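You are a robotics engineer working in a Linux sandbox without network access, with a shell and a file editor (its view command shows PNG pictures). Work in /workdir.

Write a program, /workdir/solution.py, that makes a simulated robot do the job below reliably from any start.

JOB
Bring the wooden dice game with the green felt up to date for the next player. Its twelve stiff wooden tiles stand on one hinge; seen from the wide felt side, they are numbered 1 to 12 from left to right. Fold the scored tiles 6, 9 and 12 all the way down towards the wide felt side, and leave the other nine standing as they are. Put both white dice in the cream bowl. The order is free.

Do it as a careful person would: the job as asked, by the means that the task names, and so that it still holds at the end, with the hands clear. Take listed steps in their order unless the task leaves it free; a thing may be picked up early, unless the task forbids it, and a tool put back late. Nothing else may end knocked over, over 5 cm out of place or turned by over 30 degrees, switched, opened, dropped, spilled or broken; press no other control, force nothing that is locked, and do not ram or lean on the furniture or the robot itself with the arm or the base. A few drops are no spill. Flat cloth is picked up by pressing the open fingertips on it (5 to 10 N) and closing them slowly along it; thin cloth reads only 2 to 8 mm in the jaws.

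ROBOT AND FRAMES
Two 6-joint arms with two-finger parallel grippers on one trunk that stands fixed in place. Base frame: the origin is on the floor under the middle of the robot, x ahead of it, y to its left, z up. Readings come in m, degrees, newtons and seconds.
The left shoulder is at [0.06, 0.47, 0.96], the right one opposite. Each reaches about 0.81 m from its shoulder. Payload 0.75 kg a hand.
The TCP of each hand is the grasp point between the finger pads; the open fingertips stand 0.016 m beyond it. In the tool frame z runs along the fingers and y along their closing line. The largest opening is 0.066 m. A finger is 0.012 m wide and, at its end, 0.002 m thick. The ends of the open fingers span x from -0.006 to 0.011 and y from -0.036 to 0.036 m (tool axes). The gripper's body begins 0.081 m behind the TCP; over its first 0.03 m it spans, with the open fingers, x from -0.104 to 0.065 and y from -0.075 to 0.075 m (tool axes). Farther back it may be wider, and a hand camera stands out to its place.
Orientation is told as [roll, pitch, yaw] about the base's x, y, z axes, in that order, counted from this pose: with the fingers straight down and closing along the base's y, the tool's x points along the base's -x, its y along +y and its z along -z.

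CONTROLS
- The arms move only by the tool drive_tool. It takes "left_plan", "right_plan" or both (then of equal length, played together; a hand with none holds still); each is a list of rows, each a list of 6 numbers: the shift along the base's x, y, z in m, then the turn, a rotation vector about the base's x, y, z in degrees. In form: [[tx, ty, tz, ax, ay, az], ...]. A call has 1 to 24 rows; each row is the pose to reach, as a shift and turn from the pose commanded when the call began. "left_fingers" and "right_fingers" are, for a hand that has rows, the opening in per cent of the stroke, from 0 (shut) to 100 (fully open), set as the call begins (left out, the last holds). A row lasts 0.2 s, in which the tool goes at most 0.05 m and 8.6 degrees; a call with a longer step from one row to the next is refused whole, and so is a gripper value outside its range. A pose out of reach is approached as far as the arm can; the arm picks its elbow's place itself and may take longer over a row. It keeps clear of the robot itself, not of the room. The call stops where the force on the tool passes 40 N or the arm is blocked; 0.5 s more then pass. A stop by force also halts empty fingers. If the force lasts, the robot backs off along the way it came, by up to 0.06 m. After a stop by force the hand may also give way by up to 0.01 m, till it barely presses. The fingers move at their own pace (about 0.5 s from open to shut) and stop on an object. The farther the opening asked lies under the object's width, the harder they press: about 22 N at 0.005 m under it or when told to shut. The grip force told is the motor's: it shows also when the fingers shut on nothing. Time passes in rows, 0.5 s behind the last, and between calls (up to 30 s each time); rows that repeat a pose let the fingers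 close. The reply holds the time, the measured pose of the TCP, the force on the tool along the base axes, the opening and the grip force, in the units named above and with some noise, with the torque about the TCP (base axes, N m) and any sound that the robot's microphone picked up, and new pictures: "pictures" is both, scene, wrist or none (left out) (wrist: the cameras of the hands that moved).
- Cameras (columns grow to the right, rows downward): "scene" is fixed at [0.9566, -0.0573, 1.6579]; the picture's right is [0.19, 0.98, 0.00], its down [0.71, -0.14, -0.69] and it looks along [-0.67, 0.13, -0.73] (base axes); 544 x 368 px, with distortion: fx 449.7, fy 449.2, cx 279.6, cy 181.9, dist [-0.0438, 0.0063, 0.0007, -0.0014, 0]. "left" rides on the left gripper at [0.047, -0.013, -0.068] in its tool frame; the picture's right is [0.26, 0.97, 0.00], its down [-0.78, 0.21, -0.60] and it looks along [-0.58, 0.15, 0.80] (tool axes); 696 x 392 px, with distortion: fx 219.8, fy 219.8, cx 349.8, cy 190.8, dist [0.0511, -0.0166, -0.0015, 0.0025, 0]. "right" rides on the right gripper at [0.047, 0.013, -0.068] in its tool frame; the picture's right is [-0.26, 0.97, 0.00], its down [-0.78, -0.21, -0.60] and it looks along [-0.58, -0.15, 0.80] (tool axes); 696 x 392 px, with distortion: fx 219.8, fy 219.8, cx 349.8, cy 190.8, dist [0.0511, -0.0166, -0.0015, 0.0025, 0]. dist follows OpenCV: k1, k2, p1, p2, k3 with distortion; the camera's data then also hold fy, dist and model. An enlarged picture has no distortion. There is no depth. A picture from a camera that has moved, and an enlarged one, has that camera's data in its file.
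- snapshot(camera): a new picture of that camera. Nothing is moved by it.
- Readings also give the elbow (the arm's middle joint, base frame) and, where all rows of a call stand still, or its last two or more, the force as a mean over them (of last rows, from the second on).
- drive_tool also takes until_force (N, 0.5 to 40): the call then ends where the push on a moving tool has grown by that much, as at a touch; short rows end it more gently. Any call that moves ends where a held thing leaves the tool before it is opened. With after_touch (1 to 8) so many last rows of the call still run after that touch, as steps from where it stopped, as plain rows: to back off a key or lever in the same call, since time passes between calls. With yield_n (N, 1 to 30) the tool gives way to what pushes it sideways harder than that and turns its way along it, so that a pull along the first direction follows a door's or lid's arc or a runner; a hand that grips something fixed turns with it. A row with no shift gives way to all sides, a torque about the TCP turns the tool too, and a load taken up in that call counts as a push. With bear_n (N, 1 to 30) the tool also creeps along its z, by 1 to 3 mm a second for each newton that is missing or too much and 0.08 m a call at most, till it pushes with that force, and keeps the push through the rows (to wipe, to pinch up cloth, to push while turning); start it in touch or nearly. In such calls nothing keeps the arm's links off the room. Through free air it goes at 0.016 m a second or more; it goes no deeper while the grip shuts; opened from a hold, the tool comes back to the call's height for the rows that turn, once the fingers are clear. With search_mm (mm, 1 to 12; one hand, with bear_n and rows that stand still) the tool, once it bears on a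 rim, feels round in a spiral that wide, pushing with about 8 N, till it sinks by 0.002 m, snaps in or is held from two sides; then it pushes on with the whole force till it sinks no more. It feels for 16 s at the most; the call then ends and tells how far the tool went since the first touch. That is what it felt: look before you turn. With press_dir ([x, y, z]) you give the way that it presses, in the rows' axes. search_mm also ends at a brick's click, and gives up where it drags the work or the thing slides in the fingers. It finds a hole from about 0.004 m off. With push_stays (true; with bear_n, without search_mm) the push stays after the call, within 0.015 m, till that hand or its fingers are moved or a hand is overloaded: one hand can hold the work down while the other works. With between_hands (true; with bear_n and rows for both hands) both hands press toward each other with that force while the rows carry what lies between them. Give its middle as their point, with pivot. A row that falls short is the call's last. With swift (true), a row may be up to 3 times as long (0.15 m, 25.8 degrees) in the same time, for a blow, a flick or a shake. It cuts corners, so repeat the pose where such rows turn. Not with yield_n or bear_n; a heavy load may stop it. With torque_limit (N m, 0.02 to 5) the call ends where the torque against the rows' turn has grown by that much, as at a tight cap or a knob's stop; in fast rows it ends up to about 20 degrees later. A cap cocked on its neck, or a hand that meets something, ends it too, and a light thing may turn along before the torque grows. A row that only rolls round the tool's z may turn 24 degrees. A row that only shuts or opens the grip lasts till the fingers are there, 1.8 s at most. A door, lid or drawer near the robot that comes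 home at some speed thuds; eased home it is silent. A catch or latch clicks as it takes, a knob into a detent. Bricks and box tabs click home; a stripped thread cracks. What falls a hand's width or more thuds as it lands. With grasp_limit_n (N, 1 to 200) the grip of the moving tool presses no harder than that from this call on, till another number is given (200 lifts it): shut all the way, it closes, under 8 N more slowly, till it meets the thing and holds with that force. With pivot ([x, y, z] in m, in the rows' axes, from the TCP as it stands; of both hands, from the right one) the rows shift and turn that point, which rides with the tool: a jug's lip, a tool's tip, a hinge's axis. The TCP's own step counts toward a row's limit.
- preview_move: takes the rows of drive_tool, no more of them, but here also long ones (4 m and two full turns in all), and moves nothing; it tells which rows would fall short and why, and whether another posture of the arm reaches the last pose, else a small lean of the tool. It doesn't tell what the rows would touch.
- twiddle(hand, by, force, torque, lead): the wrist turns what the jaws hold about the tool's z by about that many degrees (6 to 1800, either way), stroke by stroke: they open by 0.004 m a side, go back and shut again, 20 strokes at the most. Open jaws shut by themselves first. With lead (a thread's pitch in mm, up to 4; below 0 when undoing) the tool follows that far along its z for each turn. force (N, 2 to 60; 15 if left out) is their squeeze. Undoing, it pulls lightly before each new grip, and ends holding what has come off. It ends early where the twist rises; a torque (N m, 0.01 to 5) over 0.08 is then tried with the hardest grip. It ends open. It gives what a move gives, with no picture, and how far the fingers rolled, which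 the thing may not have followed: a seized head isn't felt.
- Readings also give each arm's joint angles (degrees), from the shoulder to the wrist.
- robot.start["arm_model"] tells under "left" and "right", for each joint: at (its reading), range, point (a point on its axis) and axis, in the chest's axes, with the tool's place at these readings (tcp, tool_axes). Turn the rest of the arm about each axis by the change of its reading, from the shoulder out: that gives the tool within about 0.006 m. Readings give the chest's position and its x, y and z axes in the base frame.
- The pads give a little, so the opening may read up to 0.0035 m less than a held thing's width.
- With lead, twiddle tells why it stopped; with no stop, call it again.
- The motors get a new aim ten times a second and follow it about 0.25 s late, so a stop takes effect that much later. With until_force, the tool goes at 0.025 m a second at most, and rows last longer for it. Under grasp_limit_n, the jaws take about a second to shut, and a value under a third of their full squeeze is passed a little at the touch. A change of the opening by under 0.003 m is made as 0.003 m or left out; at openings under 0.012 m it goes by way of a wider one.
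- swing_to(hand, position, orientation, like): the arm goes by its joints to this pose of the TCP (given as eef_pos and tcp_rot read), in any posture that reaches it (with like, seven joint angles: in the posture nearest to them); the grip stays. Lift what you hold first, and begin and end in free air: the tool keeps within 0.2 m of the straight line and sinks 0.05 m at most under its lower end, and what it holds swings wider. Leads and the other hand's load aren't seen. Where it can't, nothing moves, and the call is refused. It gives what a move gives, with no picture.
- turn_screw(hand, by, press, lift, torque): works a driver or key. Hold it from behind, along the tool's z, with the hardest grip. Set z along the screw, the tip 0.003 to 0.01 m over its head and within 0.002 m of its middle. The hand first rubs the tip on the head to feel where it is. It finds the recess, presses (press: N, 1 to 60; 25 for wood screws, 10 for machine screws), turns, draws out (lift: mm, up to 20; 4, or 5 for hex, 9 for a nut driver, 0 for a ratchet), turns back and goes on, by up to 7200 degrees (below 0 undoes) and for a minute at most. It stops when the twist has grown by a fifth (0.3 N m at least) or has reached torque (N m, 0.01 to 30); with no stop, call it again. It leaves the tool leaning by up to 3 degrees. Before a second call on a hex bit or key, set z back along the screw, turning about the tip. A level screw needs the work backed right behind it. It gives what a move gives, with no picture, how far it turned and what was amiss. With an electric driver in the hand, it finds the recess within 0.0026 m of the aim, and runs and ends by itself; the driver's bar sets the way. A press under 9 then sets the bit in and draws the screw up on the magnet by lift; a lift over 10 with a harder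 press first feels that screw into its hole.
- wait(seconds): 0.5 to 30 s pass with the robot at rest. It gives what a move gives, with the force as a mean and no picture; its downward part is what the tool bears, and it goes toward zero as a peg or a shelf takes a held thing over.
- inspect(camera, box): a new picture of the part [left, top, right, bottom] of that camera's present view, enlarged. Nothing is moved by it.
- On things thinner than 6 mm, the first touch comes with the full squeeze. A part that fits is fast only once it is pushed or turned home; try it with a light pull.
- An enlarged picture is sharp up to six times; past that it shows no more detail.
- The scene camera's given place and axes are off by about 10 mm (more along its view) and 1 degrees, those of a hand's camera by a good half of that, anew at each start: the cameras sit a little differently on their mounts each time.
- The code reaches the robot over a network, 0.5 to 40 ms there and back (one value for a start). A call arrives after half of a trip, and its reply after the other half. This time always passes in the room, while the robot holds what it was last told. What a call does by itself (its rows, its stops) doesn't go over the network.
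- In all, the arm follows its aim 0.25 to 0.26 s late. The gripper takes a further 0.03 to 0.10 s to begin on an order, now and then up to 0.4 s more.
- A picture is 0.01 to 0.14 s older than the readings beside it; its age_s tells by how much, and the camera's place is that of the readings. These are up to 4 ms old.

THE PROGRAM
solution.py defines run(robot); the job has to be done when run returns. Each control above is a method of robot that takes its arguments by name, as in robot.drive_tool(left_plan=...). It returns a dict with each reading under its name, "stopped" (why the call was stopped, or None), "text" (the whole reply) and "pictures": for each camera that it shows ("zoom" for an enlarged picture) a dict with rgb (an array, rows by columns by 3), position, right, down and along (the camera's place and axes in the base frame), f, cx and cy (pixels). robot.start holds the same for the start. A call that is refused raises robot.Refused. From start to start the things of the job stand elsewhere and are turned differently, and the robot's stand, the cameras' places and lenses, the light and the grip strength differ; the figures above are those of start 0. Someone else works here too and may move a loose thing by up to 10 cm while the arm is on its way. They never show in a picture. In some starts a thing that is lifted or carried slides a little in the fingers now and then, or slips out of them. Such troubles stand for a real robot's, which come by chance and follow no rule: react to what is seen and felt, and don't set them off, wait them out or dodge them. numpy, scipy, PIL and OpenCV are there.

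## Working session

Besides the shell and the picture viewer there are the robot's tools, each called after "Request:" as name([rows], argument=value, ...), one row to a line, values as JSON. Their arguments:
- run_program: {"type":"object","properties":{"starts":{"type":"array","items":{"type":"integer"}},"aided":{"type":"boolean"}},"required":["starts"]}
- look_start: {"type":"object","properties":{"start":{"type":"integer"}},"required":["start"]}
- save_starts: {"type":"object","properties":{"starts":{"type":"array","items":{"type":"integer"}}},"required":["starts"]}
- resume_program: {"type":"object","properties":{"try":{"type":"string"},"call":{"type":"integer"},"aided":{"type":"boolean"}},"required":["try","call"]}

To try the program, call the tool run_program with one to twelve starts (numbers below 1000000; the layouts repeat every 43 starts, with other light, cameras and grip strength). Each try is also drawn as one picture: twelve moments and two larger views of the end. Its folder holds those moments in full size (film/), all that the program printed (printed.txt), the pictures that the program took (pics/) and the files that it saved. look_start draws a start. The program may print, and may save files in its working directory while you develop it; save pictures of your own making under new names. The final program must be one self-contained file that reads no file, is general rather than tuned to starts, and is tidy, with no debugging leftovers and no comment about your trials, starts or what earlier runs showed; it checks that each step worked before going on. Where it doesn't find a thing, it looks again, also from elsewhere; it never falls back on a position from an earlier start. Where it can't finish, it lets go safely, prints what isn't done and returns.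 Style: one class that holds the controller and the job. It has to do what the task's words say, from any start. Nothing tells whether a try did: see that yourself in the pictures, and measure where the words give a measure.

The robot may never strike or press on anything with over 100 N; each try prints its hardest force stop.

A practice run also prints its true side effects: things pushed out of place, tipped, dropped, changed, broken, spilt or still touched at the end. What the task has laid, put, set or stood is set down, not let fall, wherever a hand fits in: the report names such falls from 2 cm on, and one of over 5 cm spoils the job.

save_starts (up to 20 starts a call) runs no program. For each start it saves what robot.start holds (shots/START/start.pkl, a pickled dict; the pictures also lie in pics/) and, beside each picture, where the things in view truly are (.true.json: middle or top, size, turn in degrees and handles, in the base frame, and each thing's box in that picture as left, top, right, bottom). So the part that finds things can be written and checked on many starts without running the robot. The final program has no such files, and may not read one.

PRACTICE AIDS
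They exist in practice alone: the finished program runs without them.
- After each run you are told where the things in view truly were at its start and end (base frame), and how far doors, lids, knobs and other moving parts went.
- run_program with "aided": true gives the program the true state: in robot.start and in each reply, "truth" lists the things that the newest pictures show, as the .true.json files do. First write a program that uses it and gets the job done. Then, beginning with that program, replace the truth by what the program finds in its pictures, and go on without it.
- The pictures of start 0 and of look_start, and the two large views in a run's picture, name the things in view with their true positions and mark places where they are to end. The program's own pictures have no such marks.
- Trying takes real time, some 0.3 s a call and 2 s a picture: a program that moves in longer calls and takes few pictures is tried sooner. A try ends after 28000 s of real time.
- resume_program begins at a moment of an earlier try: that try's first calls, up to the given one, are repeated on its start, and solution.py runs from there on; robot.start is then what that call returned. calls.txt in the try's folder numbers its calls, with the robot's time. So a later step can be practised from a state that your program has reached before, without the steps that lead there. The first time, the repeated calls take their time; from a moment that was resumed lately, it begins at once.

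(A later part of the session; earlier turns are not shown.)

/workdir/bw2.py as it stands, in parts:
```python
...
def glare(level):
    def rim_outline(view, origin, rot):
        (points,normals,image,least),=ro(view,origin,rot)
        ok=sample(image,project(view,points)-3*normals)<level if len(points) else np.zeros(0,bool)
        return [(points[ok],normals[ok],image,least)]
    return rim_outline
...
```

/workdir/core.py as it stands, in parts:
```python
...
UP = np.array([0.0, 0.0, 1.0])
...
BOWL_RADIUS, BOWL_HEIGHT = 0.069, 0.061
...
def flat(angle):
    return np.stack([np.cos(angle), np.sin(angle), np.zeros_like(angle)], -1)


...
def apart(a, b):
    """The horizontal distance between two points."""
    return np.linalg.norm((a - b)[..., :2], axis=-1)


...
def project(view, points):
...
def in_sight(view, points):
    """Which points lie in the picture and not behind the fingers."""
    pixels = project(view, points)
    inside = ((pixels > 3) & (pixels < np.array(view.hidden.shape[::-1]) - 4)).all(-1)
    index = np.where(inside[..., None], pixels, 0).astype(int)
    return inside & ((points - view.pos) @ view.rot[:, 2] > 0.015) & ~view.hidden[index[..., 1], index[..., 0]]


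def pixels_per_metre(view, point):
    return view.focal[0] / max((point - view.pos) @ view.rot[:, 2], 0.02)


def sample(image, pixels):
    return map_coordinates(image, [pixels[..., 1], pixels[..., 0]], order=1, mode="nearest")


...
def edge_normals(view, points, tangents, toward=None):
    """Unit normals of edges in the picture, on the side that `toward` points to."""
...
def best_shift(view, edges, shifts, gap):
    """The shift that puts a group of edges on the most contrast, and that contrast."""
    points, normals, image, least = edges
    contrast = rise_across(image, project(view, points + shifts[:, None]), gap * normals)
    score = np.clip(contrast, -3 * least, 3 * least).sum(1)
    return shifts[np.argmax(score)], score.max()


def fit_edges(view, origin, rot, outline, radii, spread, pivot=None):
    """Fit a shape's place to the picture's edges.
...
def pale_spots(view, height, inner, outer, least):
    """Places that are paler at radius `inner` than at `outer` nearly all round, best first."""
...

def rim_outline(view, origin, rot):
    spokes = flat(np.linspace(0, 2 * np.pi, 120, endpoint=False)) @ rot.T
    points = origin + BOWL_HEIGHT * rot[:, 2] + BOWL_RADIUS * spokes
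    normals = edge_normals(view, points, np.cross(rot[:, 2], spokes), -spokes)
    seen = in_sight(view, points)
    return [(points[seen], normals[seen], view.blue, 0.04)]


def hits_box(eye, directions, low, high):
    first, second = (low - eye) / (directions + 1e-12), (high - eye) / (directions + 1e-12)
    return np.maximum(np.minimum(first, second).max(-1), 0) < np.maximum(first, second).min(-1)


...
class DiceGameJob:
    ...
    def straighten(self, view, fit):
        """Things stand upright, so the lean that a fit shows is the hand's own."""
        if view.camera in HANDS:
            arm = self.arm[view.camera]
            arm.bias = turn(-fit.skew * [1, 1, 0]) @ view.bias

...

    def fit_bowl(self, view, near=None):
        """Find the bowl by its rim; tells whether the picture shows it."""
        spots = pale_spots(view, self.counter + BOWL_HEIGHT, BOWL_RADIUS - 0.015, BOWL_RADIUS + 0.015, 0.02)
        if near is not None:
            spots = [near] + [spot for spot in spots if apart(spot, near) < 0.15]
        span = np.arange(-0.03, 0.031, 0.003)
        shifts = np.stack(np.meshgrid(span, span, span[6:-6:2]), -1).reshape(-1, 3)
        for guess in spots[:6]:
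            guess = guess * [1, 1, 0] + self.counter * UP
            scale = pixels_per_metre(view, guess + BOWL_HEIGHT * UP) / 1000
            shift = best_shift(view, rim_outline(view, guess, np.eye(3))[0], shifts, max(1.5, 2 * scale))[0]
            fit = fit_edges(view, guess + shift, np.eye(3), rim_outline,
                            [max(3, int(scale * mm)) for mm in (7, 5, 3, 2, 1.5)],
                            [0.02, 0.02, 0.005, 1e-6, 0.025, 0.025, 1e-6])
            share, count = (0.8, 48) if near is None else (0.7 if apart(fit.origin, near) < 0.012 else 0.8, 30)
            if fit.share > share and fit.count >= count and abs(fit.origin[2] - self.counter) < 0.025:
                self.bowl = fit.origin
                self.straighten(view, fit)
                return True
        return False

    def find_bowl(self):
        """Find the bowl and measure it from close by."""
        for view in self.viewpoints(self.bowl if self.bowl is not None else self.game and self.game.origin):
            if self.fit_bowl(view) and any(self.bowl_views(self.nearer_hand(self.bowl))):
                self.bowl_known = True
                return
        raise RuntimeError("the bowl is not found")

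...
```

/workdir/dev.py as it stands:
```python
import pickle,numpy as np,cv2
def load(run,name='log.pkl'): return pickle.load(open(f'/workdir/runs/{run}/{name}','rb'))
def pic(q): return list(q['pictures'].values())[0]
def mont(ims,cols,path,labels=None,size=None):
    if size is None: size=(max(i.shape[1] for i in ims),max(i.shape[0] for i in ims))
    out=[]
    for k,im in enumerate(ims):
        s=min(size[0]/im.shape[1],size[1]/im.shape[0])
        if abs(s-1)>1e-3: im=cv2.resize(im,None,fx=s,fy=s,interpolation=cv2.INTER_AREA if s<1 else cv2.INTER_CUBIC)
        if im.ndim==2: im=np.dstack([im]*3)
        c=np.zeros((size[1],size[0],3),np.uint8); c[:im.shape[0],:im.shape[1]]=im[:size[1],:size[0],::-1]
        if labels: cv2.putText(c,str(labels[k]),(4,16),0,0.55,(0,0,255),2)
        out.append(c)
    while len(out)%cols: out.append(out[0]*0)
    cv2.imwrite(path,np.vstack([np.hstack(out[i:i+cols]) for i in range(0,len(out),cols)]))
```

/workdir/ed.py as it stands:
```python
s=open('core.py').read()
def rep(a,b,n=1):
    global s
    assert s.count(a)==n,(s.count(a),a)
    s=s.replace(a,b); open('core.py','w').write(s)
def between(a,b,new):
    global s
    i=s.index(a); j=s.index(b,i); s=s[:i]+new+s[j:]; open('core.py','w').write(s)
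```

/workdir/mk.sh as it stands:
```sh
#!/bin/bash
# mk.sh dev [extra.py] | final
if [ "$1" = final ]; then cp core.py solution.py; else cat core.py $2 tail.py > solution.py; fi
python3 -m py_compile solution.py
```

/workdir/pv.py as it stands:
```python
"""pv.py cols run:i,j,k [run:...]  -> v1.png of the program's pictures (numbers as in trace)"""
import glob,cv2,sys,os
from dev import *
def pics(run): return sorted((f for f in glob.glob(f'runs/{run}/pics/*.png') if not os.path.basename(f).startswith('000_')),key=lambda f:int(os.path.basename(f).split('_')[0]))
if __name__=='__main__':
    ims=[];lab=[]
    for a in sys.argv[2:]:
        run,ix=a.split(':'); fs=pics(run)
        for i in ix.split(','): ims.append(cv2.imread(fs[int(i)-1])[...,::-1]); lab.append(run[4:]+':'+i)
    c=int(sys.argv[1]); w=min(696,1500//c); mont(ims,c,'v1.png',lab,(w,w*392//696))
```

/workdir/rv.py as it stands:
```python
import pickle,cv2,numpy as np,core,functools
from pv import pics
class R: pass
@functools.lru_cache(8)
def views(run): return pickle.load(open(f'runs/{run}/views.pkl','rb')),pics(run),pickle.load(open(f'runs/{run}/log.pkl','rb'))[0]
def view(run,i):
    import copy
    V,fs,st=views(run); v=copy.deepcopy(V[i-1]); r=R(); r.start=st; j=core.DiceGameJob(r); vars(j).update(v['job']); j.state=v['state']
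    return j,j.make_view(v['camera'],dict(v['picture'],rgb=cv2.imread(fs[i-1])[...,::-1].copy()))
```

```bash
cd /workdir && cat > /tmp/e.py <<'EOF'
from ed import *
between("def rim_outline(","def hits_box(",'''def rim_outline(view, origin, rot):
    """The bowl's rim, but for where it stands before glare."""
    spokes = flat(np.linspace(0, 2 * np.pi, 120, endpoint=False)) @ rot.T
    points = origin + BOWL_HEIGHT * rot[:, 2] + BOWL_RADIUS * spokes
    normals = edge_normals(view, points, np.cross(rot[:, 2], spokes), -spokes)
    seen = in_sight(view, points) & (sample(view.blue, project(view, points) - 3 * normals) < 0.7)
    return [(points[seen], normals[seen], view.blue, 0.04)]


''')
between("    def fit_bowl(","    def find_bowl(",'''    def bowl_guesses(self, view, near):
        """Places where the bowl may stand: as last seen, then at pale round spots."""
        if near is not None:
            yield near
        spots = pale_spots(view, self.counter + BOWL_HEIGHT, BOWL_RADIUS - 0.015, BOWL_RADIUS + 0.015, 0.02)
        if near is not None:
            spots = [near] + [spot for spot in spots if apart(spot, near) < 0.15]
        span = np.arange(-0.03, 0.031, 0.003)
        shifts = np.stack(np.meshgrid(span, span, span[6:-6:2]), -1).reshape(-1, 3)
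        for spot in spots[:6]:
            spot = spot * [1, 1, 0] + self.counter * UP
            gap = max(1.5, 0.002 * pixels_per_metre(view, spot + BOWL_HEIGHT * UP))
            yield spot + best_shift(view, rim_outline(view, spot, np.eye(3))[0], shifts, gap)[0]

    def fit_bowl(self, view, near=None):
        """Find the bowl by its rim; tells whether the picture shows it."""
        for guess in self.bowl_guesses(view, near):
            scale = pixels_per_metre(view, guess + BOWL_HEIGHT * UP) / 1000
            fit = fit_edges(view, guess, np.eye(3), rim_outline,
                            [max(3, int(scale * mm)) for mm in (7, 5, 3, 2, 1.5)],
                            [0.02, 0.02, 0.005, 1e-6, 0.025, 0.025, 1e-6])
            share, count = (0.8, 48) if near is None else (0.7 if apart(fit.origin, near) < 0.012 else 0.8, 30)
            if fit.share > share and fit.count >= count and abs(fit.origin[2] - self.counter) < 0.025:
                self.bowl = fit.origin
                self.straighten(view, fit)
                return True
        return False

''')
EOF
./py /tmp/e.py; cat > bw3.py <<'EOF'
import pickle,sys,rv,core,numpy as np,re
from core import *
from multiprocessing import Pool
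def one(o):
    run,i,cam,ok,sh,res=o
    if run.startswith('019'): return None
    j,v=rv.view(run,i); F=[]; fe=core.fit_edges
    L=open(f'runs/{run}/trace.txt').read().splitlines()
    first=next(k for k,l in enumerate(L) if re.match(r'\d+/\d+ fit_bowl \w+ True',l)); me=next(k for k,l in enumerate(L) if re.match(r'\d+/%d fit_bowl'%i,l))
    near=None if cam=='scene' or me<=first else j.bowl
    core.fit_edges=lambda *a,**k:(F.append(fe(*a,**k)),F[-1])[1]
    new=j.fit_bowl(v,near); core.fit_edges=fe
    return run,i,cam,ok,new,res,j.bowl,[(round(f.share,2),f.count,np.round(f.origin,3).tolist()) for f in F]
if __name__=='__main__':
    with Pool(2) as p: out=[r for r in p.map(one,pickle.load(open('bw.pkl','rb')),8) if r]
    print(len(out),sum(r[3] for r in out),sum(r[4] for r in out))
    print(np.percentile([r[7][-1][0] for r in out if r[4] and r[2]!='scene'],[0,1,2,5,10,50]), 'scene',np.percentile([r[7][-1][0] for r in out if r[4] and r[2]=='scene'],[0,5,10,50]))
    for r in out:
        if r[3]!=r[4] or r[4] and np.linalg.norm(np.array(eval(r[5]))-r[6])>0.003 or not r[4] and r[7] and max(r[7])[0]>0.5: print(r[:6],r[6] is not None and np.round(r[6],4),max(r[7]))
EOF
time ./py bw3.py
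```

```text
315 300 304
[0.77 0.81 0.84 0.87 0.9  0.99] scene [0.82  0.845 0.86  0.96 ]
('017_start13', 62, 'right', True, True, '[0.5795, 0.0233, 0.9125]') [0.5699 0.0233 0.9207] (np.float64(0.94), 68, [0.57, 0.023, 0.921])
('017_start13', 75, 'left', True, True, '[0.5732, 0.0376, 0.9198]') [0.5738 0.0337 0.9174] (np.float64(0.77), 58, [0.574, 0.034, 0.917])
('017_start4', 5, 'scene', True, True, '[0.5052, 0.1789, 0.9287]') [0.5089 0.1808 0.92  ] (np.float64(0.95), 104, [0.509, 0.181, 0.92])
('018_start15', 5, 'scene', True, True, '[0.5503, 0.0175, 0.926]') [0.5493 0.0167 0.9308] (np.float64(1.0), 111, [0.549, 0.017, 0.931])
('018_start19', 55, 'right', True, True, '[0.4462, 0.0631, 0.9191]') [0.4468 0.0665 0.92  ] (np.float64(0.87), 54, [0.447, 0.066, 0.92])
('020_start46', 6, 'right', True, True, '[0.5319, -0.0345, 0.9161]') [ 0.536  -0.0341  0.9168] (np.float64(0.9), 88, [0.536, -0.034, 0.917])
('020_start62', 5, 'scene', False, False, 'None') False (np.float64(0.55), 26, [0.66, -0.41, 0.911])
('020_start62', 6, 'right', True, True, '[0.4429, 0.0579, 0.9285]') [0.442  0.0539 0.9336] (np.float64(1.0), 51, [0.442, 0.054, 0.934])
('021_start62', 5, 'scene', False, False, 'None') False (np.float64(0.55), 26, [0.659, -0.41, 0.911])
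('022_start103', 5, 'scene', True, True, '[0.5905, 0.2548, 0.9257]') [0.5923 0.2542 0.9211] (np.float64(0.98), 117, [0.592, 0.254, 0.921])
('022_start104', 24, 'left', True, True, '[0.5467, -0.0028, 0.9205]') [ 0.5479 -0.0055  0.9223] (np.float64(0.81), 62, [0.548, -0.006, 0.922])
('022_start104', 26, 'left', False, True, '[0.5467, -0.0028, 0.9205]') [ 0.5466 -0.0036  0.92  ] (np.float64(0.95), 42, [0.547, -0.004, 0.92])
('022_start113', 5, 'scene', False, True, 'None') [0.6007 0.1132 0.9106] (np.float64(0.82), 67, [0.601, 0.113, 0.911])
('022_start113', 7, 'right', False, False, 'None') False (np.float64(1.0), 30, [0.598, 0.132, 0.911])
('022_start87', 6, 'right', True, True, '[0.4705, -0.0349, 0.9224]') [ 0.4723 -0.0322  0.9226] (np.float64(0.89), 83, [0.472, -0.032, 0.923])
('022_start88', 5, 'scene', False, True, 'None') [ 0.633  -0.0195  0.9298] (np.float64(0.89), 73, [0.633, -0.02, 0.93])
('022_start88', 6, 'right', False, False, 'None') False (np.float64(0.58), 30, [0.704, -0.175, 0.916])
('022_start88', 21, 'left', True, True, '[0.5912, 0.0032, 0.9065]') [0.5907 0.0063 0.9068] (np.float64(0.84), 62, [0.591, 0.006, 0.907])
('022_start88', 34, 'left', False, True, '[0.5796, 0.0123, 0.9085]') [0.5802 0.0115 0.9078] (np.float64(0.81), 52, [0.58, 0.011, 0.908])
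('022_start96', 5, 'scene', True, True, '[0.4496, -0.0133, 0.924]') [ 0.4479 -0.0176  0.929 ] (np.float64(0.83), 100, [0.448, -0.018, 0.929])
('022_start98', 29, 'right', False, False, '[0.5432, 0.0614, 0.9172]') [0.5432 0.0614 0.9172] (np.float64(1.0), 9, [0.516, 0.037, 0.911])
('022_start99', 30, 'right', True, True, '[0.5797, 0.0237, 0.9126]') [0.5689 0.0241 0.9207] (np.float64(0.93), 55, [0.569, 0.024, 0.921])
real	0m15.772s
user	0m30.076s
sys	0m0.748s
```

```bash
cd /workdir && python3 - <<'EOF'
import glob,re,numpy as np
T=[];F=[];G=[]
for d in sorted(glob.glob('runs/02[12]_*')):
    L=open(d+'/trace.txt').read().splitlines()
    for i,l in enumerate(L):
        m=re.match(r'(\d+)/(\d+) fit_die (\w+) .* (True|False)',l)
        if m and 'die_ou' in L[i-1]:
            (T if m[4]=='True' else F).append((float(L[i-1].split('sh ')[1][:4]),d[5:]+':'+m[2],m[3]))
        if 'fit_game True' in l:
            k=i-1;s=[]
            while 'game_o' in L[k]: s.append((float(L[k].split('sh ')[1][:4]),int(L[k].split(' n ')[1].split()[0]))); k-=1
            G.append((max(s[0::2],key=lambda a:a[0]*a[1]),d[5:]+':'+l.split()[0]))
print(len(T),sorted(T)[:12]); print(len(F),sorted(F)[::-1][:12]); print(len(G),sorted(G)[:10])
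EOF
```

```text
151 [(0.68, '022_start99:23', 'scene'), (0.75, '022_start113:29', 'scene'), (0.79, '021_start62:9', 'scene'), (0.82, '022_start99:8', 'scene'), (0.85, '022_start96:24', 'left'), (0.88, '022_start88:25', 'scene'), (0.88, '022_start98:40', 'left'), (0.9, '021_start49:56', 'left'), (0.9, '022_start113:15', 'scene'), (0.9, '022_start89:8', 'scene'), (0.9, '022_start98:24', 'right'), (0.9, '022_start99:42', 'left')]
130 [(0.6, '022_start106:23', 'scene'), (0.54, '022_start106:36', 'right'), (0.5, '022_start106:22', 'scene'), (0.5, '021_start50:86', 'right'), (0.47, '022_start106:35', 'right'), (0.46, '022_start106:31', 'left'), (0.44, '022_start106:24', 'scene'), (0.44, '021_start49:37', 'scene'), (0.43, '021_start50:93', 'right'), (0.42, '021_start50:82', 'right'), (0.4, '022_start98:34', 'right'), (0.4, '022_start98:31', 'right')]
218 [((0.76, 187), '021_start49:290/83'), ((0.77, 184), '022_start113:181/50'), ((0.78, 188), '022_start109:182/47'), ((0.78, 202), '022_start104:203/55'), ((0.79, 203), '022_start113:157/45'), ((0.8, 208), '022_start113:178/49'), ((0.8, 220), '022_start109:167/45'), ((0.8, 229), '022_start87:173/52'), ((0.81, 201), '022_start87:136/46'), ((0.81, 211), '022_start104:187/53')]
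```

```bash
cd /workdir && grep -n ">> \|fit_die" runs/022_start106/trace.txt | sed -n 1,62p | cut -c1-120; ./py pv.py 3 022_start106:7,8,20,21,22,23
```

```text
5:4/2 >> find_game
24:9/4 >> find_bowl
27:10/5 >> park right
37:16/6 >> find_dice [0.5988, 0.0518, 0.9183]
38:16/6 >> park left
42:19/6 >> park right
45:21/8 fit_die scene [0.312, -0.002, 0.9308] True
48:21/8 >> pick left fit([0.3129, -0.0007, 0.931] yaw 60 skew [-0.0, -0.0, -0.0] n 72 sh 1.00)
55:26/10 fit_die left [0.314, 0.0, 0.9308] True
63:32/12 fit_die left [0.3166, 0.0007, 0.9315] True
67:36/14 fit_die left [0.3156, -0.0004, 0.9306] True
73:39/14 >> put_in_bowl left
91:50/17 >> set_down left [0.6081, 0.044, 0.9443]
107:60/19 >> find_dice [0.5993, 0.0515, 0.9181]
108:60/19 >> park left
112:63/19 >> park right
115:65/21 fit_die scene [0.246, 0.682, 0.9308] False
117:66/22 fit_die scene [0.462, -0.416, 0.9308] False
119:67/23 fit_die scene [0.372, -0.544, 0.9308] False
121:68/24 fit_die scene [0.412, -0.596, 0.9308] False
123:69/25 fit_die scene [0.388, 0.42, 0.9308] False
125:70/26 fit_die scene [0.694, -0.342, 0.9308] False
131:75/28 fit_die left [0.506, -0.15, 0.9308] False
133:76/29 fit_die left [0.43, -0.068, 0.9308] False
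135:77/30 fit_die left [0.658, 0.04, 0.9308] False
137:78/31 fit_die left [0.604, -0.026, 0.9308] False
138:78/31 fit_die left [0.382, 0.078, 0.9308] False
140:79/32 fit_die left [0.508, -0.076, 0.9308] False
141:79/32 >> park left
149:86/34 fit_die right [0.504, -0.242, 0.9308] False
151:87/35 fit_die right [0.506, -0.144, 0.9308] False
153:88/36 fit_die right [0.506, -0.064, 0.9308] False
155:89/37 fit_die right [0.504, -0.198, 0.9308] False
157:90/38 fit_die right [0.504, -0.264, 0.9308] False
159:91/39 fit_die right [0.506, -0.162, 0.9308] False
160:91/39 >> park right
168:98/41 fit_die left [0.298, 0.148, 0.9308] True
171:98/41 >> pick left fit([0.2975, 0.1477, 0.933] yaw 65 skew [0.0, 0.0, 0.0] n 72 sh 1.00)
177:102/43 fit_die left [0.296, 0.148, 0.9308] True
184:107/45 fit_die left [0.2963, 0.1479, 0.9318] True
188:111/47 fit_die left [0.2961, 0.1465, 0.9311] True
194:114/47 >> put_in_bowl left
211:124/50 >> set_down left [0.6096, 0.0497, 0.944]
226:134/52 >> view_tile 12
227:134/52 >> park left
238:141/53 >> view_tile 6
245:144/54 >> push_tile 12
297:162/56 >> view_tile 12
304:165/57 >> push_tile 9
354:179/59 >> view_tile 9
361:182/60 >> push_tile 6
411:196/62 >> view_tile 6
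420:200/63 >> park left
422:200/63 >> park right
```

View /workdir/v1.png

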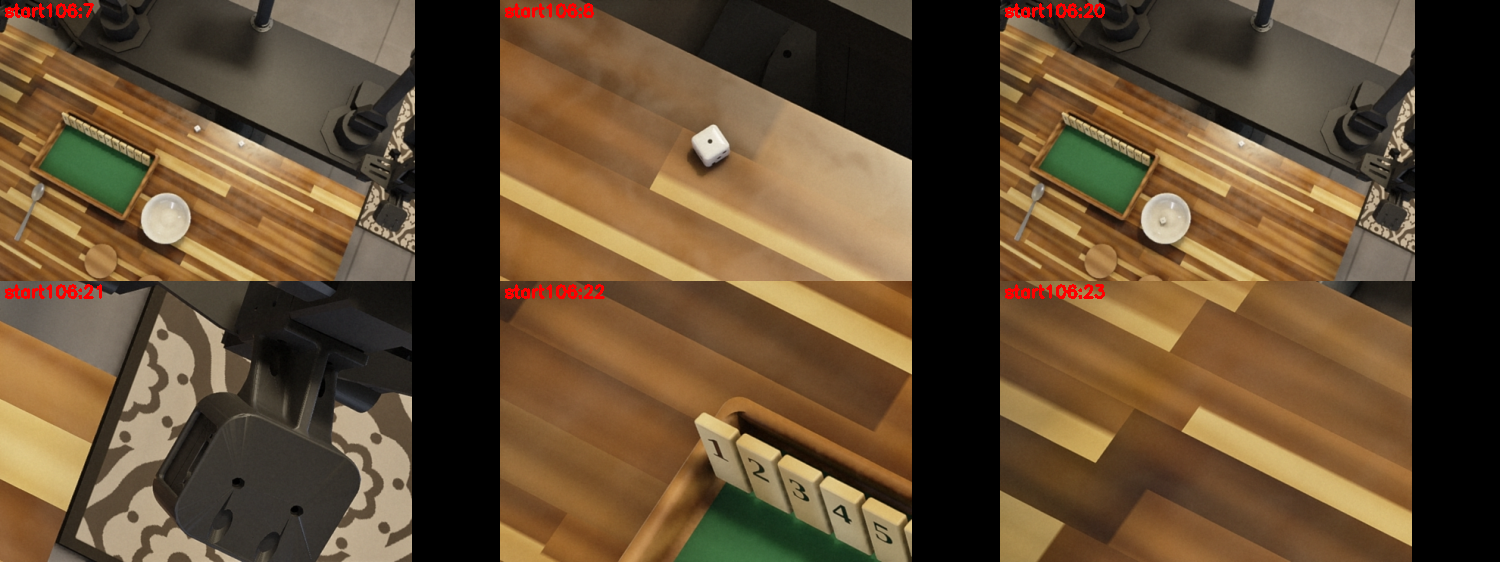

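```bash
cd /workdir && ./mk.sh dev && cp core.py core_v6.py
```

```text
(no output)
```

Request:
run_program(starts=[131,133,134,135,136,137,138,140,143,144,147,154])

```text
start 131: the program ran to its end; ended at 213 s after 190 calls; force stops 0; side effects: none; picture: runs/023_start131/film.png
truly, at the start (base frame, m): number twelve tile middle [0.487, -0.14, 0.967], turned to -0.0 degrees (shut 0.0, open 120.0); number nine tile middle [0.487, -0.218, 0.967], turned to -0.0 degrees (shut 0.0, open 120.0); number six tile middle [0.487, -0.296, 0.967], turned to -0.0 degrees (shut 0.0, open 120.0); dice middle [0.386, 0.036, 0.928], turned -167.0 degrees; bowl middle [0.584, -0.003, 0.951], turned -128.0 degrees; dice middle [0.542, 0.175, 0.928], turned 165.0 degrees; number eight tile middle [0.487, -0.244, 0.967], turned to -0.0 degrees (shut 0.0, open 120.0); number ten tile middle [0.487, -0.192, 0.967], turned to -0.0 degrees (shut 0.0, open 120.0); number seven tile middle [0.487, -0.27, 0.967], turned to -0.0 degrees (shut 0.0, open 120.0); number eleven tile middle [0.487, -0.166, 0.967], turned to -0.0 degrees (shut 0.0, open 120.0); number five tile middle [0.487, -0.322, 0.967], turned to -0.0 degrees (shut 0.0, open 120.0); number four tile middle [0.487, -0.348, 0.967], turned to -0.0 degrees (shut 0.0, open 120.0); number three tile middle [0.487, -0.374, 0.967], turned to -0.0 degrees (shut 0.0, open 120.0); number two tile middle [0.487, -0.4, 0.967], turned to -0.0 degrees (shut 0.0, open 120.0); number one tile middle [0.487, -0.426, 0.967], turned to -0.0 degrees (shut 0.0, open 120.0); dice game middle [0.564, -0.283, 0.937], turned 90.0 degrees
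truly, at the end (base frame, m): number twelve tile middle [0.514, -0.14, 0.944], turned to 120.0 degrees (shut 0.0, open 120.0); number nine tile middle [0.514, -0.218, 0.944], turned to 120.0 degrees (shut 0.0, open 120.0); number six tile middle [0.514, -0.296, 0.944], turned to 120.0 degrees (shut 0.0, open 120.0); dice middle [0.568, -0.017, 0.935], turned 97.0 degrees; bowl middle [0.574, 0.004, 0.951], turned -130.0 degrees; dice middle [0.583, 0.0, 0.935], turned 142.0 degrees; number one tile middle [0.487, -0.426, 0.967], turned to -0.0 degrees (shut 0.0, open 120.0); number two tile middle [0.487, -0.4, 0.967], turned to -0.0 degrees (shut 0.0, open 120.0); number three tile middle [0.487, -0.374, 0.967], turned to -0.0 degrees (shut 0.0, open 120.0); number four tile middle [0.487, -0.348, 0.967], turned to -0.0 degrees (shut 0.0, open 120.0); number five tile middle [0.487, -0.322, 0.967], turned to -0.0 degrees (shut 0.0, open 120.0); number seven tile middle [0.487, -0.27, 0.967], turned to -0.0 degrees (shut 0.0, open 120.0); number eight tile middle [0.487, -0.244, 0.967], turned to -0.0 degrees (shut 0.0, open 120.0); number ten tile middle [0.487, -0.192, 0.967], turned to -0.0 degrees (shut 0.0, open 120.0); dice game middle [0.564, -0.283, 0.937], turned 90.0 degrees; number eleven tile middle [0.487, -0.166, 0.967], turned to -0.0 degrees (shut 0.0, open 120.0)
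truly, parts that move: number twelve tile turns from 0 (shut) to 120 (open) degrees: -0 at the start, -0 to 120 on the way, 120 at the end; number nine tile turns from 0 (shut) to 120 (open) degrees: -0 at the start, -0 to 120 on the way, 120 at the end; number six tile turns from 0 (shut) to 120 (open) degrees: -0 at the start, -0 to 120 on the way, 120 at the end; number eight tile turns from 0 (shut) to 120 (open) degrees: -0 at the start, -0 to -0 on the way, -0 at the end; number ten tile turns from 0 (shut) to 120 (open) degrees: -0 at the start, -0 to -0 on the way, -0 at the end; number seven tile turns from 0 (shut) to 120 (open) degrees: -0 at the start, -0 to -0 on the way, -0 at the end; number eleven tile turns from 0 (shut) to 120 (open) degrees: -0 at the start, -0 to -0 on the way, -0 at the end; number five tile turns from 0 (shut) to 120 (open) degrees: -0 at the start, -0 to -0 on the way, -0 at the end
Done.

start 133: the program ran to its end; ended at 217 s after 191 calls; force stops 0; side effects: none; picture: runs/023_start133/film.png
truly, at the start (base frame, m): number twelve tile middle [0.394, -0.04, 0.967], turned to -0.0 degrees (shut 0.0, open 120.0); number nine tile middle [0.394, -0.118, 0.967], turned to -0.0 degrees (shut 0.0, open 120.0); number six tile middle [0.394, -0.196, 0.967], turned to -0.0 degrees (shut 0.0, open 120.0); dice middle [0.321, 0.045, 0.928], turned 99.0 degrees; bowl middle [0.498, 0.167, 0.951], turned 147.0 degrees; dice middle [0.401, 0.328, 0.928], turned 68.0 degrees; number seven tile middle [0.394, -0.17, 0.967], turned to -0.0 degrees (shut 0.0, open 120.0); number eight tile middle [0.394, -0.144, 0.967], turned to -0.0 degrees (shut 0.0, open 120.0); number five tile middle [0.394, -0.222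, 0.967], turned to -0.0 degrees (shut 0.0, open 120.0); number four tile middle [0.394, -0.248, 0.967], turned to -0.0 degrees (shut 0.0, open 120.0); number ten tile middle [0.394, -0.092, 0.967], turned to -0.0 degrees (shut 0.0, open 120.0); number three tile middle [0.394, -0.274, 0.967], turned to -0.0 degrees (shut 0.0, open 120.0); number eleven tile middle [0.394, -0.066, 0.967], turned to -0.0 degrees (shut 0.0, open 120.0); number two tile middle [0.394, -0.3, 0.967], turned to -0.0 degrees (shut 0.0, open 120.0); number one tile middle [0.394, -0.326, 0.967], turned to -0.0 degrees (shut 0.0, open 120.0); dice game middle [0.471, -0.183, 0.937], turned 90.0 degrees
truly, at the end (base frame, m): number twelve tile middle [0.421, -0.04, 0.944], turned to 120.0 degrees (shut 0.0, open 120.0); number nine tile middle [0.421, -0.118, 0.944], turned to 120.0 degrees (shut 0.0, open 120.0); number six tile middle [0.421, -0.196, 0.944], turned to 120.0 degrees (shut 0.0, open 120.0); dice middle [0.49, 0.162, 0.935], turned 55.0 degrees; bowl middle [0.498, 0.167, 0.951], turned 147.0 degrees; dice middle [0.516, 0.159, 0.935], turned 55.0 degrees; number one tile middle [0.394, -0.326, 0.967], turned to -0.0 degrees (shut 0.0, open 120.0); number two tile middle [0.394, -0.3, 0.967], turned to -0.0 degrees (shut 0.0, open 120.0); number three tile middle [0.394, -0.274, 0.967], turned to -0.0 degrees (shut 0.0, open 120.0); number four tile middle [0.394, -0.248, 0.967], turned to -0.0 degrees (shut 0.0, open 120.0); number five tile middle [0.394, -0.222, 0.967], turned to -0.0 degrees (shut 0.0, open 120.0); number seven tile middle [0.394, -0.17, 0.967], turned to -0.0 degrees (shut 0.0, open 120.0); number eight tile middle [0.394, -0.144, 0.967], turned to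 -0.0 degrees (shut 0.0, open 120.0); dice game middle [0.471, -0.183, 0.937], turned 90.0 degrees; number ten tile middle [0.394, -0.092, 0.967], turned to -0.0 degrees (shut 0.0, open 120.0); mug middle [0.661, -0.636, 0.968], turned -120.0 degrees
truly, parts that move: number twelve tile turns from 0 (shut) to 120 (open) degrees: -0 at the start, -0 to 120 on the way, 120 at the end; number nine tile turns from 0 (shut) to 120 (open) degrees: -0 at the start, -0 to 120 on the way, 120 at the end; number six tile turns from 0 (shut) to 120 (open) degrees: -0 at the start, -0 to 120 on the way, 120 at the end; number seven tile turns from 0 (shut) to 120 (open) degrees: -0 at the start, -0 to -0 on the way, -0 at the end; number eight tile turns from 0 (shut) to 120 (open) degrees: -0 at the start, -0 to -0 on the way, -0 at the end; number five tile turns from 0 (shut) to 120 (open) degrees: -0 at the start, -0 to -0 on the way, -0 at the end; number four tile turns from 0 (shut) to 120 (open) degrees: -0 at the start, -0 to -0 on the way, -0 at the end; number ten tile turns from 0 (shut) to 120 (open) degrees: -0 at the start, -0 to -0 on the way, -0 at the end
Trouble: the die is not where it was seen
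Done.

start 134: the program ran to its end; ended at 182 s after 173 calls; force stops 0; side effects: none; picture: runs/023_start134/film.png
truly, at the start (base frame, m): number twelve tile middle [0.473, -0.117, 0.967], turned to -0.0 degrees (shut 0.0, open 120.0); number nine tile middle [0.473, -0.195, 0.967], turned to -0.0 degrees (shut 0.0, open 120.0); number six tile middle [0.473, -0.273, 0.967], turned to -0.0 degrees (shut 0.0, open 120.0); dice middle [0.429, 0.042, 0.928], turned 168.0 degrees; bowl middle [0.583, 0.172, 0.951], turned -152.0 degrees; dice middle [0.374, 0.167, 0.928], turned 46.0 degrees; number eight tile middle [0.473, -0.221, 0.967], turned to -0.0 degrees (shut 0.0, open 120.0); number seven tile middle [0.473, -0.247, 0.967], turned to -0.0 degrees (shut 0.0, open 120.0); number ten tile middle [0.473, -0.169, 0.967], turned to -0.0 degrees (shut 0.0, open 120.0); number eleven tile middle [0.473, -0.143, 0.967], turned to -0.0 degrees (shut 0.0, open 120.0); number five tile middle [0.473, -0.299, 0.967], turned to -0.0 degrees (shut 0.0, open 120.0); number four tile middle [0.473, -0.325, 0.967], turned to -0.0 degrees (shut 0.0, open 120.0); number three tile middle [0.473, -0.351, 0.967], turned to -0.0 degrees (shut 0.0, open 120.0); number two tile middle [0.473, -0.377, 0.967], turned to -0.0 degrees (shut 0.0, open 120.0); number one tile middle [0.473, -0.403, 0.967], turned to -0.0 degrees (shut 0.0, open 120.0); dice game middle [0.55, -0.26, 0.937], turned 90.0 degrees
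truly, at the end (base frame, m): number twelve tile middle [0.5, -0.117, 0.944], turned to 120.0 degrees (shut 0.0, open 120.0); number nine tile middle [0.5, -0.195, 0.944], turned to 120.0 degrees (shut 0.0, open 120.0); number six tile middle [0.5, -0.273, 0.944], turned to 120.0 degrees (shut 0.0, open 120.0); dice middle [0.572, 0.176, 0.935], turned 151.0 degrees; bowl middle [0.583, 0.172, 0.951], turned -152.0 degrees; dice middle [0.603, 0.158, 0.937], turned 51.0 degrees; number one tile middle [0.473, -0.403, 0.967], turned to -0.0 degrees (shut 0.0, open 120.0); number two tile middle [0.473, -0.377, 0.967], turned to -0.0 degrees (shut 0.0, open 120.0); number three tile middle [0.473, -0.351, 0.967], turned to -0.0 degrees (shut 0.0, open 120.0); number four tile middle [0.473, -0.325, 0.967], turned to -0.0 degrees (shut 0.0, open 120.0); number five tile middle [0.473, -0.299, 0.967], turned to -0.0 degrees (shut 0.0, open 120.0); number seven tile middle [0.473, -0.247, 0.967], turned to -0.0 degrees (shut 0.0, open 120.0); number eight tile middle [0.473, -0.221, 0.967], turned to -0.0 degrees (shut 0.0, open 120.0); number ten tile middle [0.473, -0.169, 0.967], turned to -0.0 degrees (shut 0.0, open 120.0); dice game middle [0.55, -0.26, 0.937], turned 90.0 degrees; number eleven tile middle [0.473, -0.143, 0.967], turned to -0.0 degrees (shut 0.0, open 120.0)
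truly, parts that move: number twelve tile turns from 0 (shut) to 120 (open) degrees: -0 at the start, -0 to 120 on the way, 120 at the end; number nine tile turns from 0 (shut) to 120 (open) degrees: -0 at the start, -0 to 120 on the way, 120 at the end; number six tile turns from 0 (shut) to 120 (open) degrees: -0 at the start, -0 to 120 on the way, 120 at the end; number eight tile turns from 0 (shut) to 120 (open) degrees: -0 at the start, -0 to -0 on the way, -0 at the end; number seven tile turns from 0 (shut) to 120 (open) degrees: -0 at the start, -0 to -0 on the way, -0 at the end; number ten tile turns from 0 (shut) to 120 (open) degrees: -0 at the start, -0 to -0 on the way, -0 at the end; number eleven tile turns from 0 (shut) to 120 (open) degrees: -0 at the start, -0 to -0 on the way, -0 at the end; number five tile turns from 0 (shut) to 120 (open) degrees: -0 at the start, -0 to -0 on the way, -0 at the end
Done.

start 135: the program ran to its end; ended at 191 s after 175 calls; force stops 0; side effects: none; picture: runs/023_start135/film.png
truly, at the start (base frame, m): number twelve tile middle [0.53, -0.09, 0.967], turned to -0.0 degrees (shut 0.0, open 120.0); number nine tile middle [0.53, -0.168, 0.967], turned to -0.0 degrees (shut 0.0, open 120.0); number six tile middle [0.53, -0.246, 0.967], turned to -0.0 degrees (shut 0.0, open 120.0); dice middle [0.47, 0.088, 0.928], turned 118.0 degrees; bowl middle [0.61, 0.13, 0.951], turned 4.0 degrees; dice middle [0.498, 0.212, 0.928], turned -58.0 degrees; number seven tile middle [0.53, -0.22, 0.967], turned to -0.0 degrees (shut 0.0, open 120.0); number eight tile middle [0.53, -0.194, 0.967], turned to -0.0 degrees (shut 0.0, open 120.0); number five tile middle [0.53, -0.272, 0.967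], turned to -0.0 degrees (shut 0.0, open 120.0); number ten tile middle [0.53, -0.142, 0.967], turned to -0.0 degrees (shut 0.0, open 120.0); number four tile middle [0.53, -0.298, 0.967], turned to -0.0 degrees (shut 0.0, open 120.0); number eleven tile middle [0.53, -0.116, 0.967], turned to -0.0 degrees (shut 0.0, open 120.0); number three tile middle [0.53, -0.324, 0.967], turned to -0.0 degrees (shut 0.0, open 120.0); number two tile middle [0.53, -0.35, 0.967], turned to -0.0 degrees (shut 0.0, open 120.0); number one tile middle [0.53, -0.376, 0.967], turned to -0.0 degrees (shut 0.0, open 120.0); dice game middle [0.607, -0.233, 0.937], turned 90.0 degrees
truly, at the end (base frame, m): number twelve tile middle [0.557, -0.09, 0.944], turned to 120.0 degrees (shut 0.0, open 120.0); number nine tile middle [0.557, -0.168, 0.944], turned to 120.0 degrees (shut 0.0, open 120.0); number six tile middle [0.557, -0.246, 0.944], turned to 120.0 degrees (shut 0.0, open 120.0); dice middle [0.6, 0.14, 0.935], turned 147.0 degrees; bowl middle [0.61, 0.13, 0.951], turned 4.0 degrees; dice middle [0.615, 0.122, 0.935], turned -38.0 degrees; number one tile middle [0.53, -0.376, 0.967], turned to -0.0 degrees (shut 0.0, open 120.0); number two tile middle [0.53, -0.35, 0.967], turned to -0.0 degrees (shut 0.0, open 120.0); number three tile middle [0.53, -0.324, 0.967], turned to -0.0 degrees (shut 0.0, open 120.0); number four tile middle [0.53, -0.298, 0.967], turned to -0.0 degrees (shut 0.0, open 120.0); number five tile middle [0.53, -0.272, 0.967], turned to -0.0 degrees (shut 0.0, open 120.0); number seven tile middle [0.53, -0.22, 0.967], turned to -0.0 degrees (shut 0.0, open 120.0); number eight tile middle [0.53, -0.194, 0.967], turned to -0.0 degrees (shut 0.0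, open 120.0)
truly, parts that move: number twelve tile turns from 0 (shut) to 120 (open) degrees: -0 at the start, -0 to 120 on the way, 120 at the end; number nine tile turns from 0 (shut) to 120 (open) degrees: -0 at the start, -0 to 120 on the way, 120 at the end; number six tile turns from 0 (shut) to 120 (open) degrees: -0 at the start, -0 to 120 on the way, 120 at the end; number seven tile turns from 0 (shut) to 120 (open) degrees: -0 at the start, -0 to -0 on the way, -0 at the end; number eight tile turns from 0 (shut) to 120 (open) degrees: -0 at the start, -0 to -0 on the way, -0 at the end; number five tile turns from 0 (shut) to 120 (open) degrees: -0 at the start, -0 to -0 on the way, -0 at the end; number ten tile turns from 0 (shut) to 120 (open) degrees: -0 at the start, -0 to -0 on the way, -0 at the end; number four tile turns from 0 (shut) to 120 (open) degrees: -0 at the start, -0 to -0 on the way, -0 at the end
Done.

start 136: the program ran to its end; ended at 184 s after 185 calls; force stops 0; side effects: none; picture: runs/023_start136/film.png
truly, at the start (base frame, m): number twelve tile middle [0.34, -0.04, 0.967], turned to -0.0 degrees (shut 0.0, open 120.0); number nine tile middle [0.34, -0.118, 0.967], turned to -0.0 degrees (shut 0.0, open 120.0); number six tile middle [0.34, -0.196, 0.967], turned to -0.0 degrees (shut 0.0, open 120.0); dice middle [0.311, 0.106, 0.928], turned 94.0 degrees; bowl middle [0.437, 0.097, 0.951], turned -58.0 degrees; dice middle [0.298, 0.289, 0.928], turned -142.0 degrees; number seven tile middle [0.34, -0.17, 0.967], turned to -0.0 degrees (shut 0.0, open 120.0); number five tile middle [0.34, -0.222, 0.967], turned to -0.0 degrees (shut 0.0, open 120.0); number eight tile middle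 [0.34, -0.144, 0.967], turned to -0.0 degrees (shut 0.0, open 120.0); number four tile middle [0.34, -0.248, 0.967], turned to -0.0 degrees (shut 0.0, open 120.0); number three tile middle [0.34, -0.274, 0.967], turned to -0.0 degrees (shut 0.0, open 120.0); number ten tile middle [0.34, -0.092, 0.967], turned to -0.0 degrees (shut 0.0, open 120.0); number two tile middle [0.34, -0.3, 0.967], turned to -0.0 degrees (shut 0.0, open 120.0); number eleven tile middle [0.34, -0.066, 0.967], turned to -0.0 degrees (shut 0.0, open 120.0); number one tile middle [0.34, -0.326, 0.967], turned to -0.0 degrees (shut 0.0, open 120.0); dice game middle [0.417, -0.183, 0.937], turned 90.0 degrees
truly, at the end (base frame, m): number twelve tile middle [0.367, -0.04, 0.944], turned to 120.0 degrees (shut 0.0, open 120.0); number nine tile middle [0.367, -0.118, 0.944], turned to 120.0 degrees (shut 0.0, open 120.0); number six tile middle [0.367, -0.196, 0.944], turned to 120.0 degrees (shut 0.0, open 120.0); dice middle [0.429, 0.105, 0.935], turned 131.0 degrees; bowl middle [0.437, 0.097, 0.951], turned -58.0 degrees; dice middle [0.454, 0.079, 0.935], turned -138.0 degrees; number one tile middle [0.34, -0.326, 0.967], turned to -0.0 degrees (shut 0.0, open 120.0); number two tile middle [0.34, -0.3, 0.967], turned to -0.0 degrees (shut 0.0, open 120.0); number three tile middle [0.34, -0.274, 0.967], turned to -0.0 degrees (shut 0.0, open 120.0); number four tile middle [0.34, -0.248, 0.967], turned to -0.0 degrees (shut 0.0, open 120.0); number five tile middle [0.34, -0.222, 0.967], turned to -0.0 degrees (shut 0.0, open 120.0); number seven tile middle [0.34, -0.17, 0.967], turned to -0.0 degrees (shut 0.0, open 120.0); number eight tile middle [0.34, -0.144, 0.967], turned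 to -0.0 degrees (shut 0.0, open 120.0); dice game middle [0.417, -0.183, 0.937], turned 90.0 degrees; number ten tile middle [0.34, -0.092, 0.967], turned to -0.0 degrees (shut 0.0, open 120.0); spoon middle [0.639, -0.29, 0.923], turned 98.0 degrees
truly, parts that move: number twelve tile turns from 0 (shut) to 120 (open) degrees: -0 at the start, -0 to 120 on the way, 120 at the end; number nine tile turns from 0 (shut) to 120 (open) degrees: -0 at the start, -0 to 120 on the way, 120 at the end; number six tile turns from 0 (shut) to 120 (open) degrees: -0 at the start, -0 to 120 on the way, 120 at the end; number seven tile turns from 0 (shut) to 120 (open) degrees: -0 at the start, -0 to -0 on the way, -0 at the end; number five tile turns from 0 (shut) to 120 (open) degrees: -0 at the start, -0 to -0 on the way, -0 at the end; number eight tile turns from 0 (shut) to 120 (open) degrees: -0 at the start, -0 to -0 on the way, -0 at the end; number four tile turns from 0 (shut) to 120 (open) degrees: -0 at the start, -0 to -0 on the way, -0 at the end; number three tile turns from 0 (shut) to 120 (open) degrees: -0 at the start, -0 to -0 on the way, -0 at the end
Done.

start 137: the program ran to its end; ended at 198 s after 183 calls; force stops 0; side effects: none; picture: runs/023_start137/film.png
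truly, at the start (base frame, m): number twelve tile middle [0.38, -0.09, 0.967], turned to -0.0 degrees (shut 0.0, open 120.0); number nine tile middle [0.38, -0.168, 0.967], turned to -0.0 degrees (shut 0.0, open 120.0); number six tile middle [0.38, -0.246, 0.967], turned to -0.0 degrees (shut 0.0, open 120.0); dice middle [0.304, 0.068, 0.928], turned 5.0 degrees; bowl middle [0.45, 0.053, 0.951], turned -113.0 degrees; dice middle [0.419, 0.232, 0.928], turned 100.0 degrees; number seven tile middle [0.38, -0.22, 0.967], turned to -0.0 degrees (shut 0.0, open 120.0); number eight tile middle [0.38, -0.194, 0.967], turned to -0.0 degrees (shut 0.0, open 120.0); number five tile middle [0.38, -0.272, 0.967], turned to -0.0 degrees (shut 0.0, open 120.0); number four tile middle [0.38, -0.298, 0.967], turned to -0.0 degrees (shut 0.0, open 120.0); number ten tile middle [0.38, -0.142, 0.967], turned to -0.0 degrees (shut 0.0, open 120.0); number three tile middle [0.38, -0.324, 0.967], turned to -0.0 degrees (shut 0.0, open 120.0); number eleven tile middle [0.38, -0.116, 0.967], turned to -0.0 degrees (shut 0.0, open 120.0); number two tile middle [0.38, -0.35, 0.967], turned to -0.0 degrees (shut 0.0, open 120.0); number one tile middle [0.38, -0.376, 0.967], turned to -0.0 degrees (shut 0.0, open 120.0); dice game middle [0.457, -0.233, 0.937], turned 90.0 degrees
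truly, at the end (base frame, m): number twelve tile middle [0.407, -0.09, 0.944], turned to 120.0 degrees (shut 0.0, open 120.0); number nine tile middle [0.407, -0.168, 0.944], turned to 120.0 degrees (shut 0.0, open 120.0); number six tile middle [0.407, -0.246, 0.944], turned to 120.0 degrees (shut 0.0, open 120.0); dice middle [0.466, 0.036, 0.935], turned 49.0 degrees; bowl middle [0.45, 0.053, 0.951], turned -113.0 degrees; dice middle [0.444, 0.06, 0.935], turned 131.0 degrees; number one tile middle [0.38, -0.376, 0.967], turned to -0.0 degrees (shut 0.0, open 120.0); number two tile middle [0.38, -0.35, 0.967], turned to -0.0 degrees (shut 0.0, open 120.0); number three tile middle [0.38, -0.324, 0.967], turned to -0.0 degrees (shut 0.0, open 120.0); number four tile middle [0.38, -0.298, 0.967], turned to -0.0 degrees (shut 0.0, open 120.0); number five tile middle [0.38, -0.272, 0.967], turned to -0.0 degrees (shut 0.0, open 120.0); number seven tile middle [0.38, -0.22, 0.967], turned to -0.0 degrees (shut 0.0, open 120.0); number eight tile middle [0.38, -0.194, 0.967], turned to -0.0 degrees (shut 0.0, open 120.0); dice game middle [0.457, -0.233, 0.937], turned 90.0 degrees; number ten tile middle [0.38, -0.142, 0.967], turned to -0.0 degrees (shut 0.0, open 120.0); number eleven tile middle [0.38, -0.116, 0.967], turned to -0.0 degrees (shut 0.0, open 120.0)
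truly, parts that move: number twelve tile turns from 0 (shut) to 120 (open) degrees: -0 at the start, -0 to 120 on the way, 120 at the end; number nine tile turns from 0 (shut) to 120 (open) degrees: -0 at the start, -0 to 120 on the way, 120 at the end; number six tile turns from 0 (shut) to 120 (open) degrees: -0 at the start, -0 to 120 on the way, 120 at the end; number seven tile turns from 0 (shut) to 120 (open) degrees: -0 at the start, -0 to -0 on the way, -0 at the end; number eight tile turns from 0 (shut) to 120 (open) degrees: -0 at the start, -0 to -0 on the way, -0 at the end; number five tile turns from 0 (shut) to 120 (open) degrees: -0 at the start, -0 to -0 on the way, -0 at the end; number four tile turns from 0 (shut) to 120 (open) degrees: -0 at the start, -0 to -0 on the way, -0 at the end; number ten tile turns from 0 (shut) to 120 (open) degrees: -0 at the start, -0 to -0 on the way, -0 at the end
Trouble: the die is not where it was seen
Done.

start 138: the program ran to its end; ended at 186 s after 166 calls; force stops 0; side effects: none; picture: runs/023_start138/film.png
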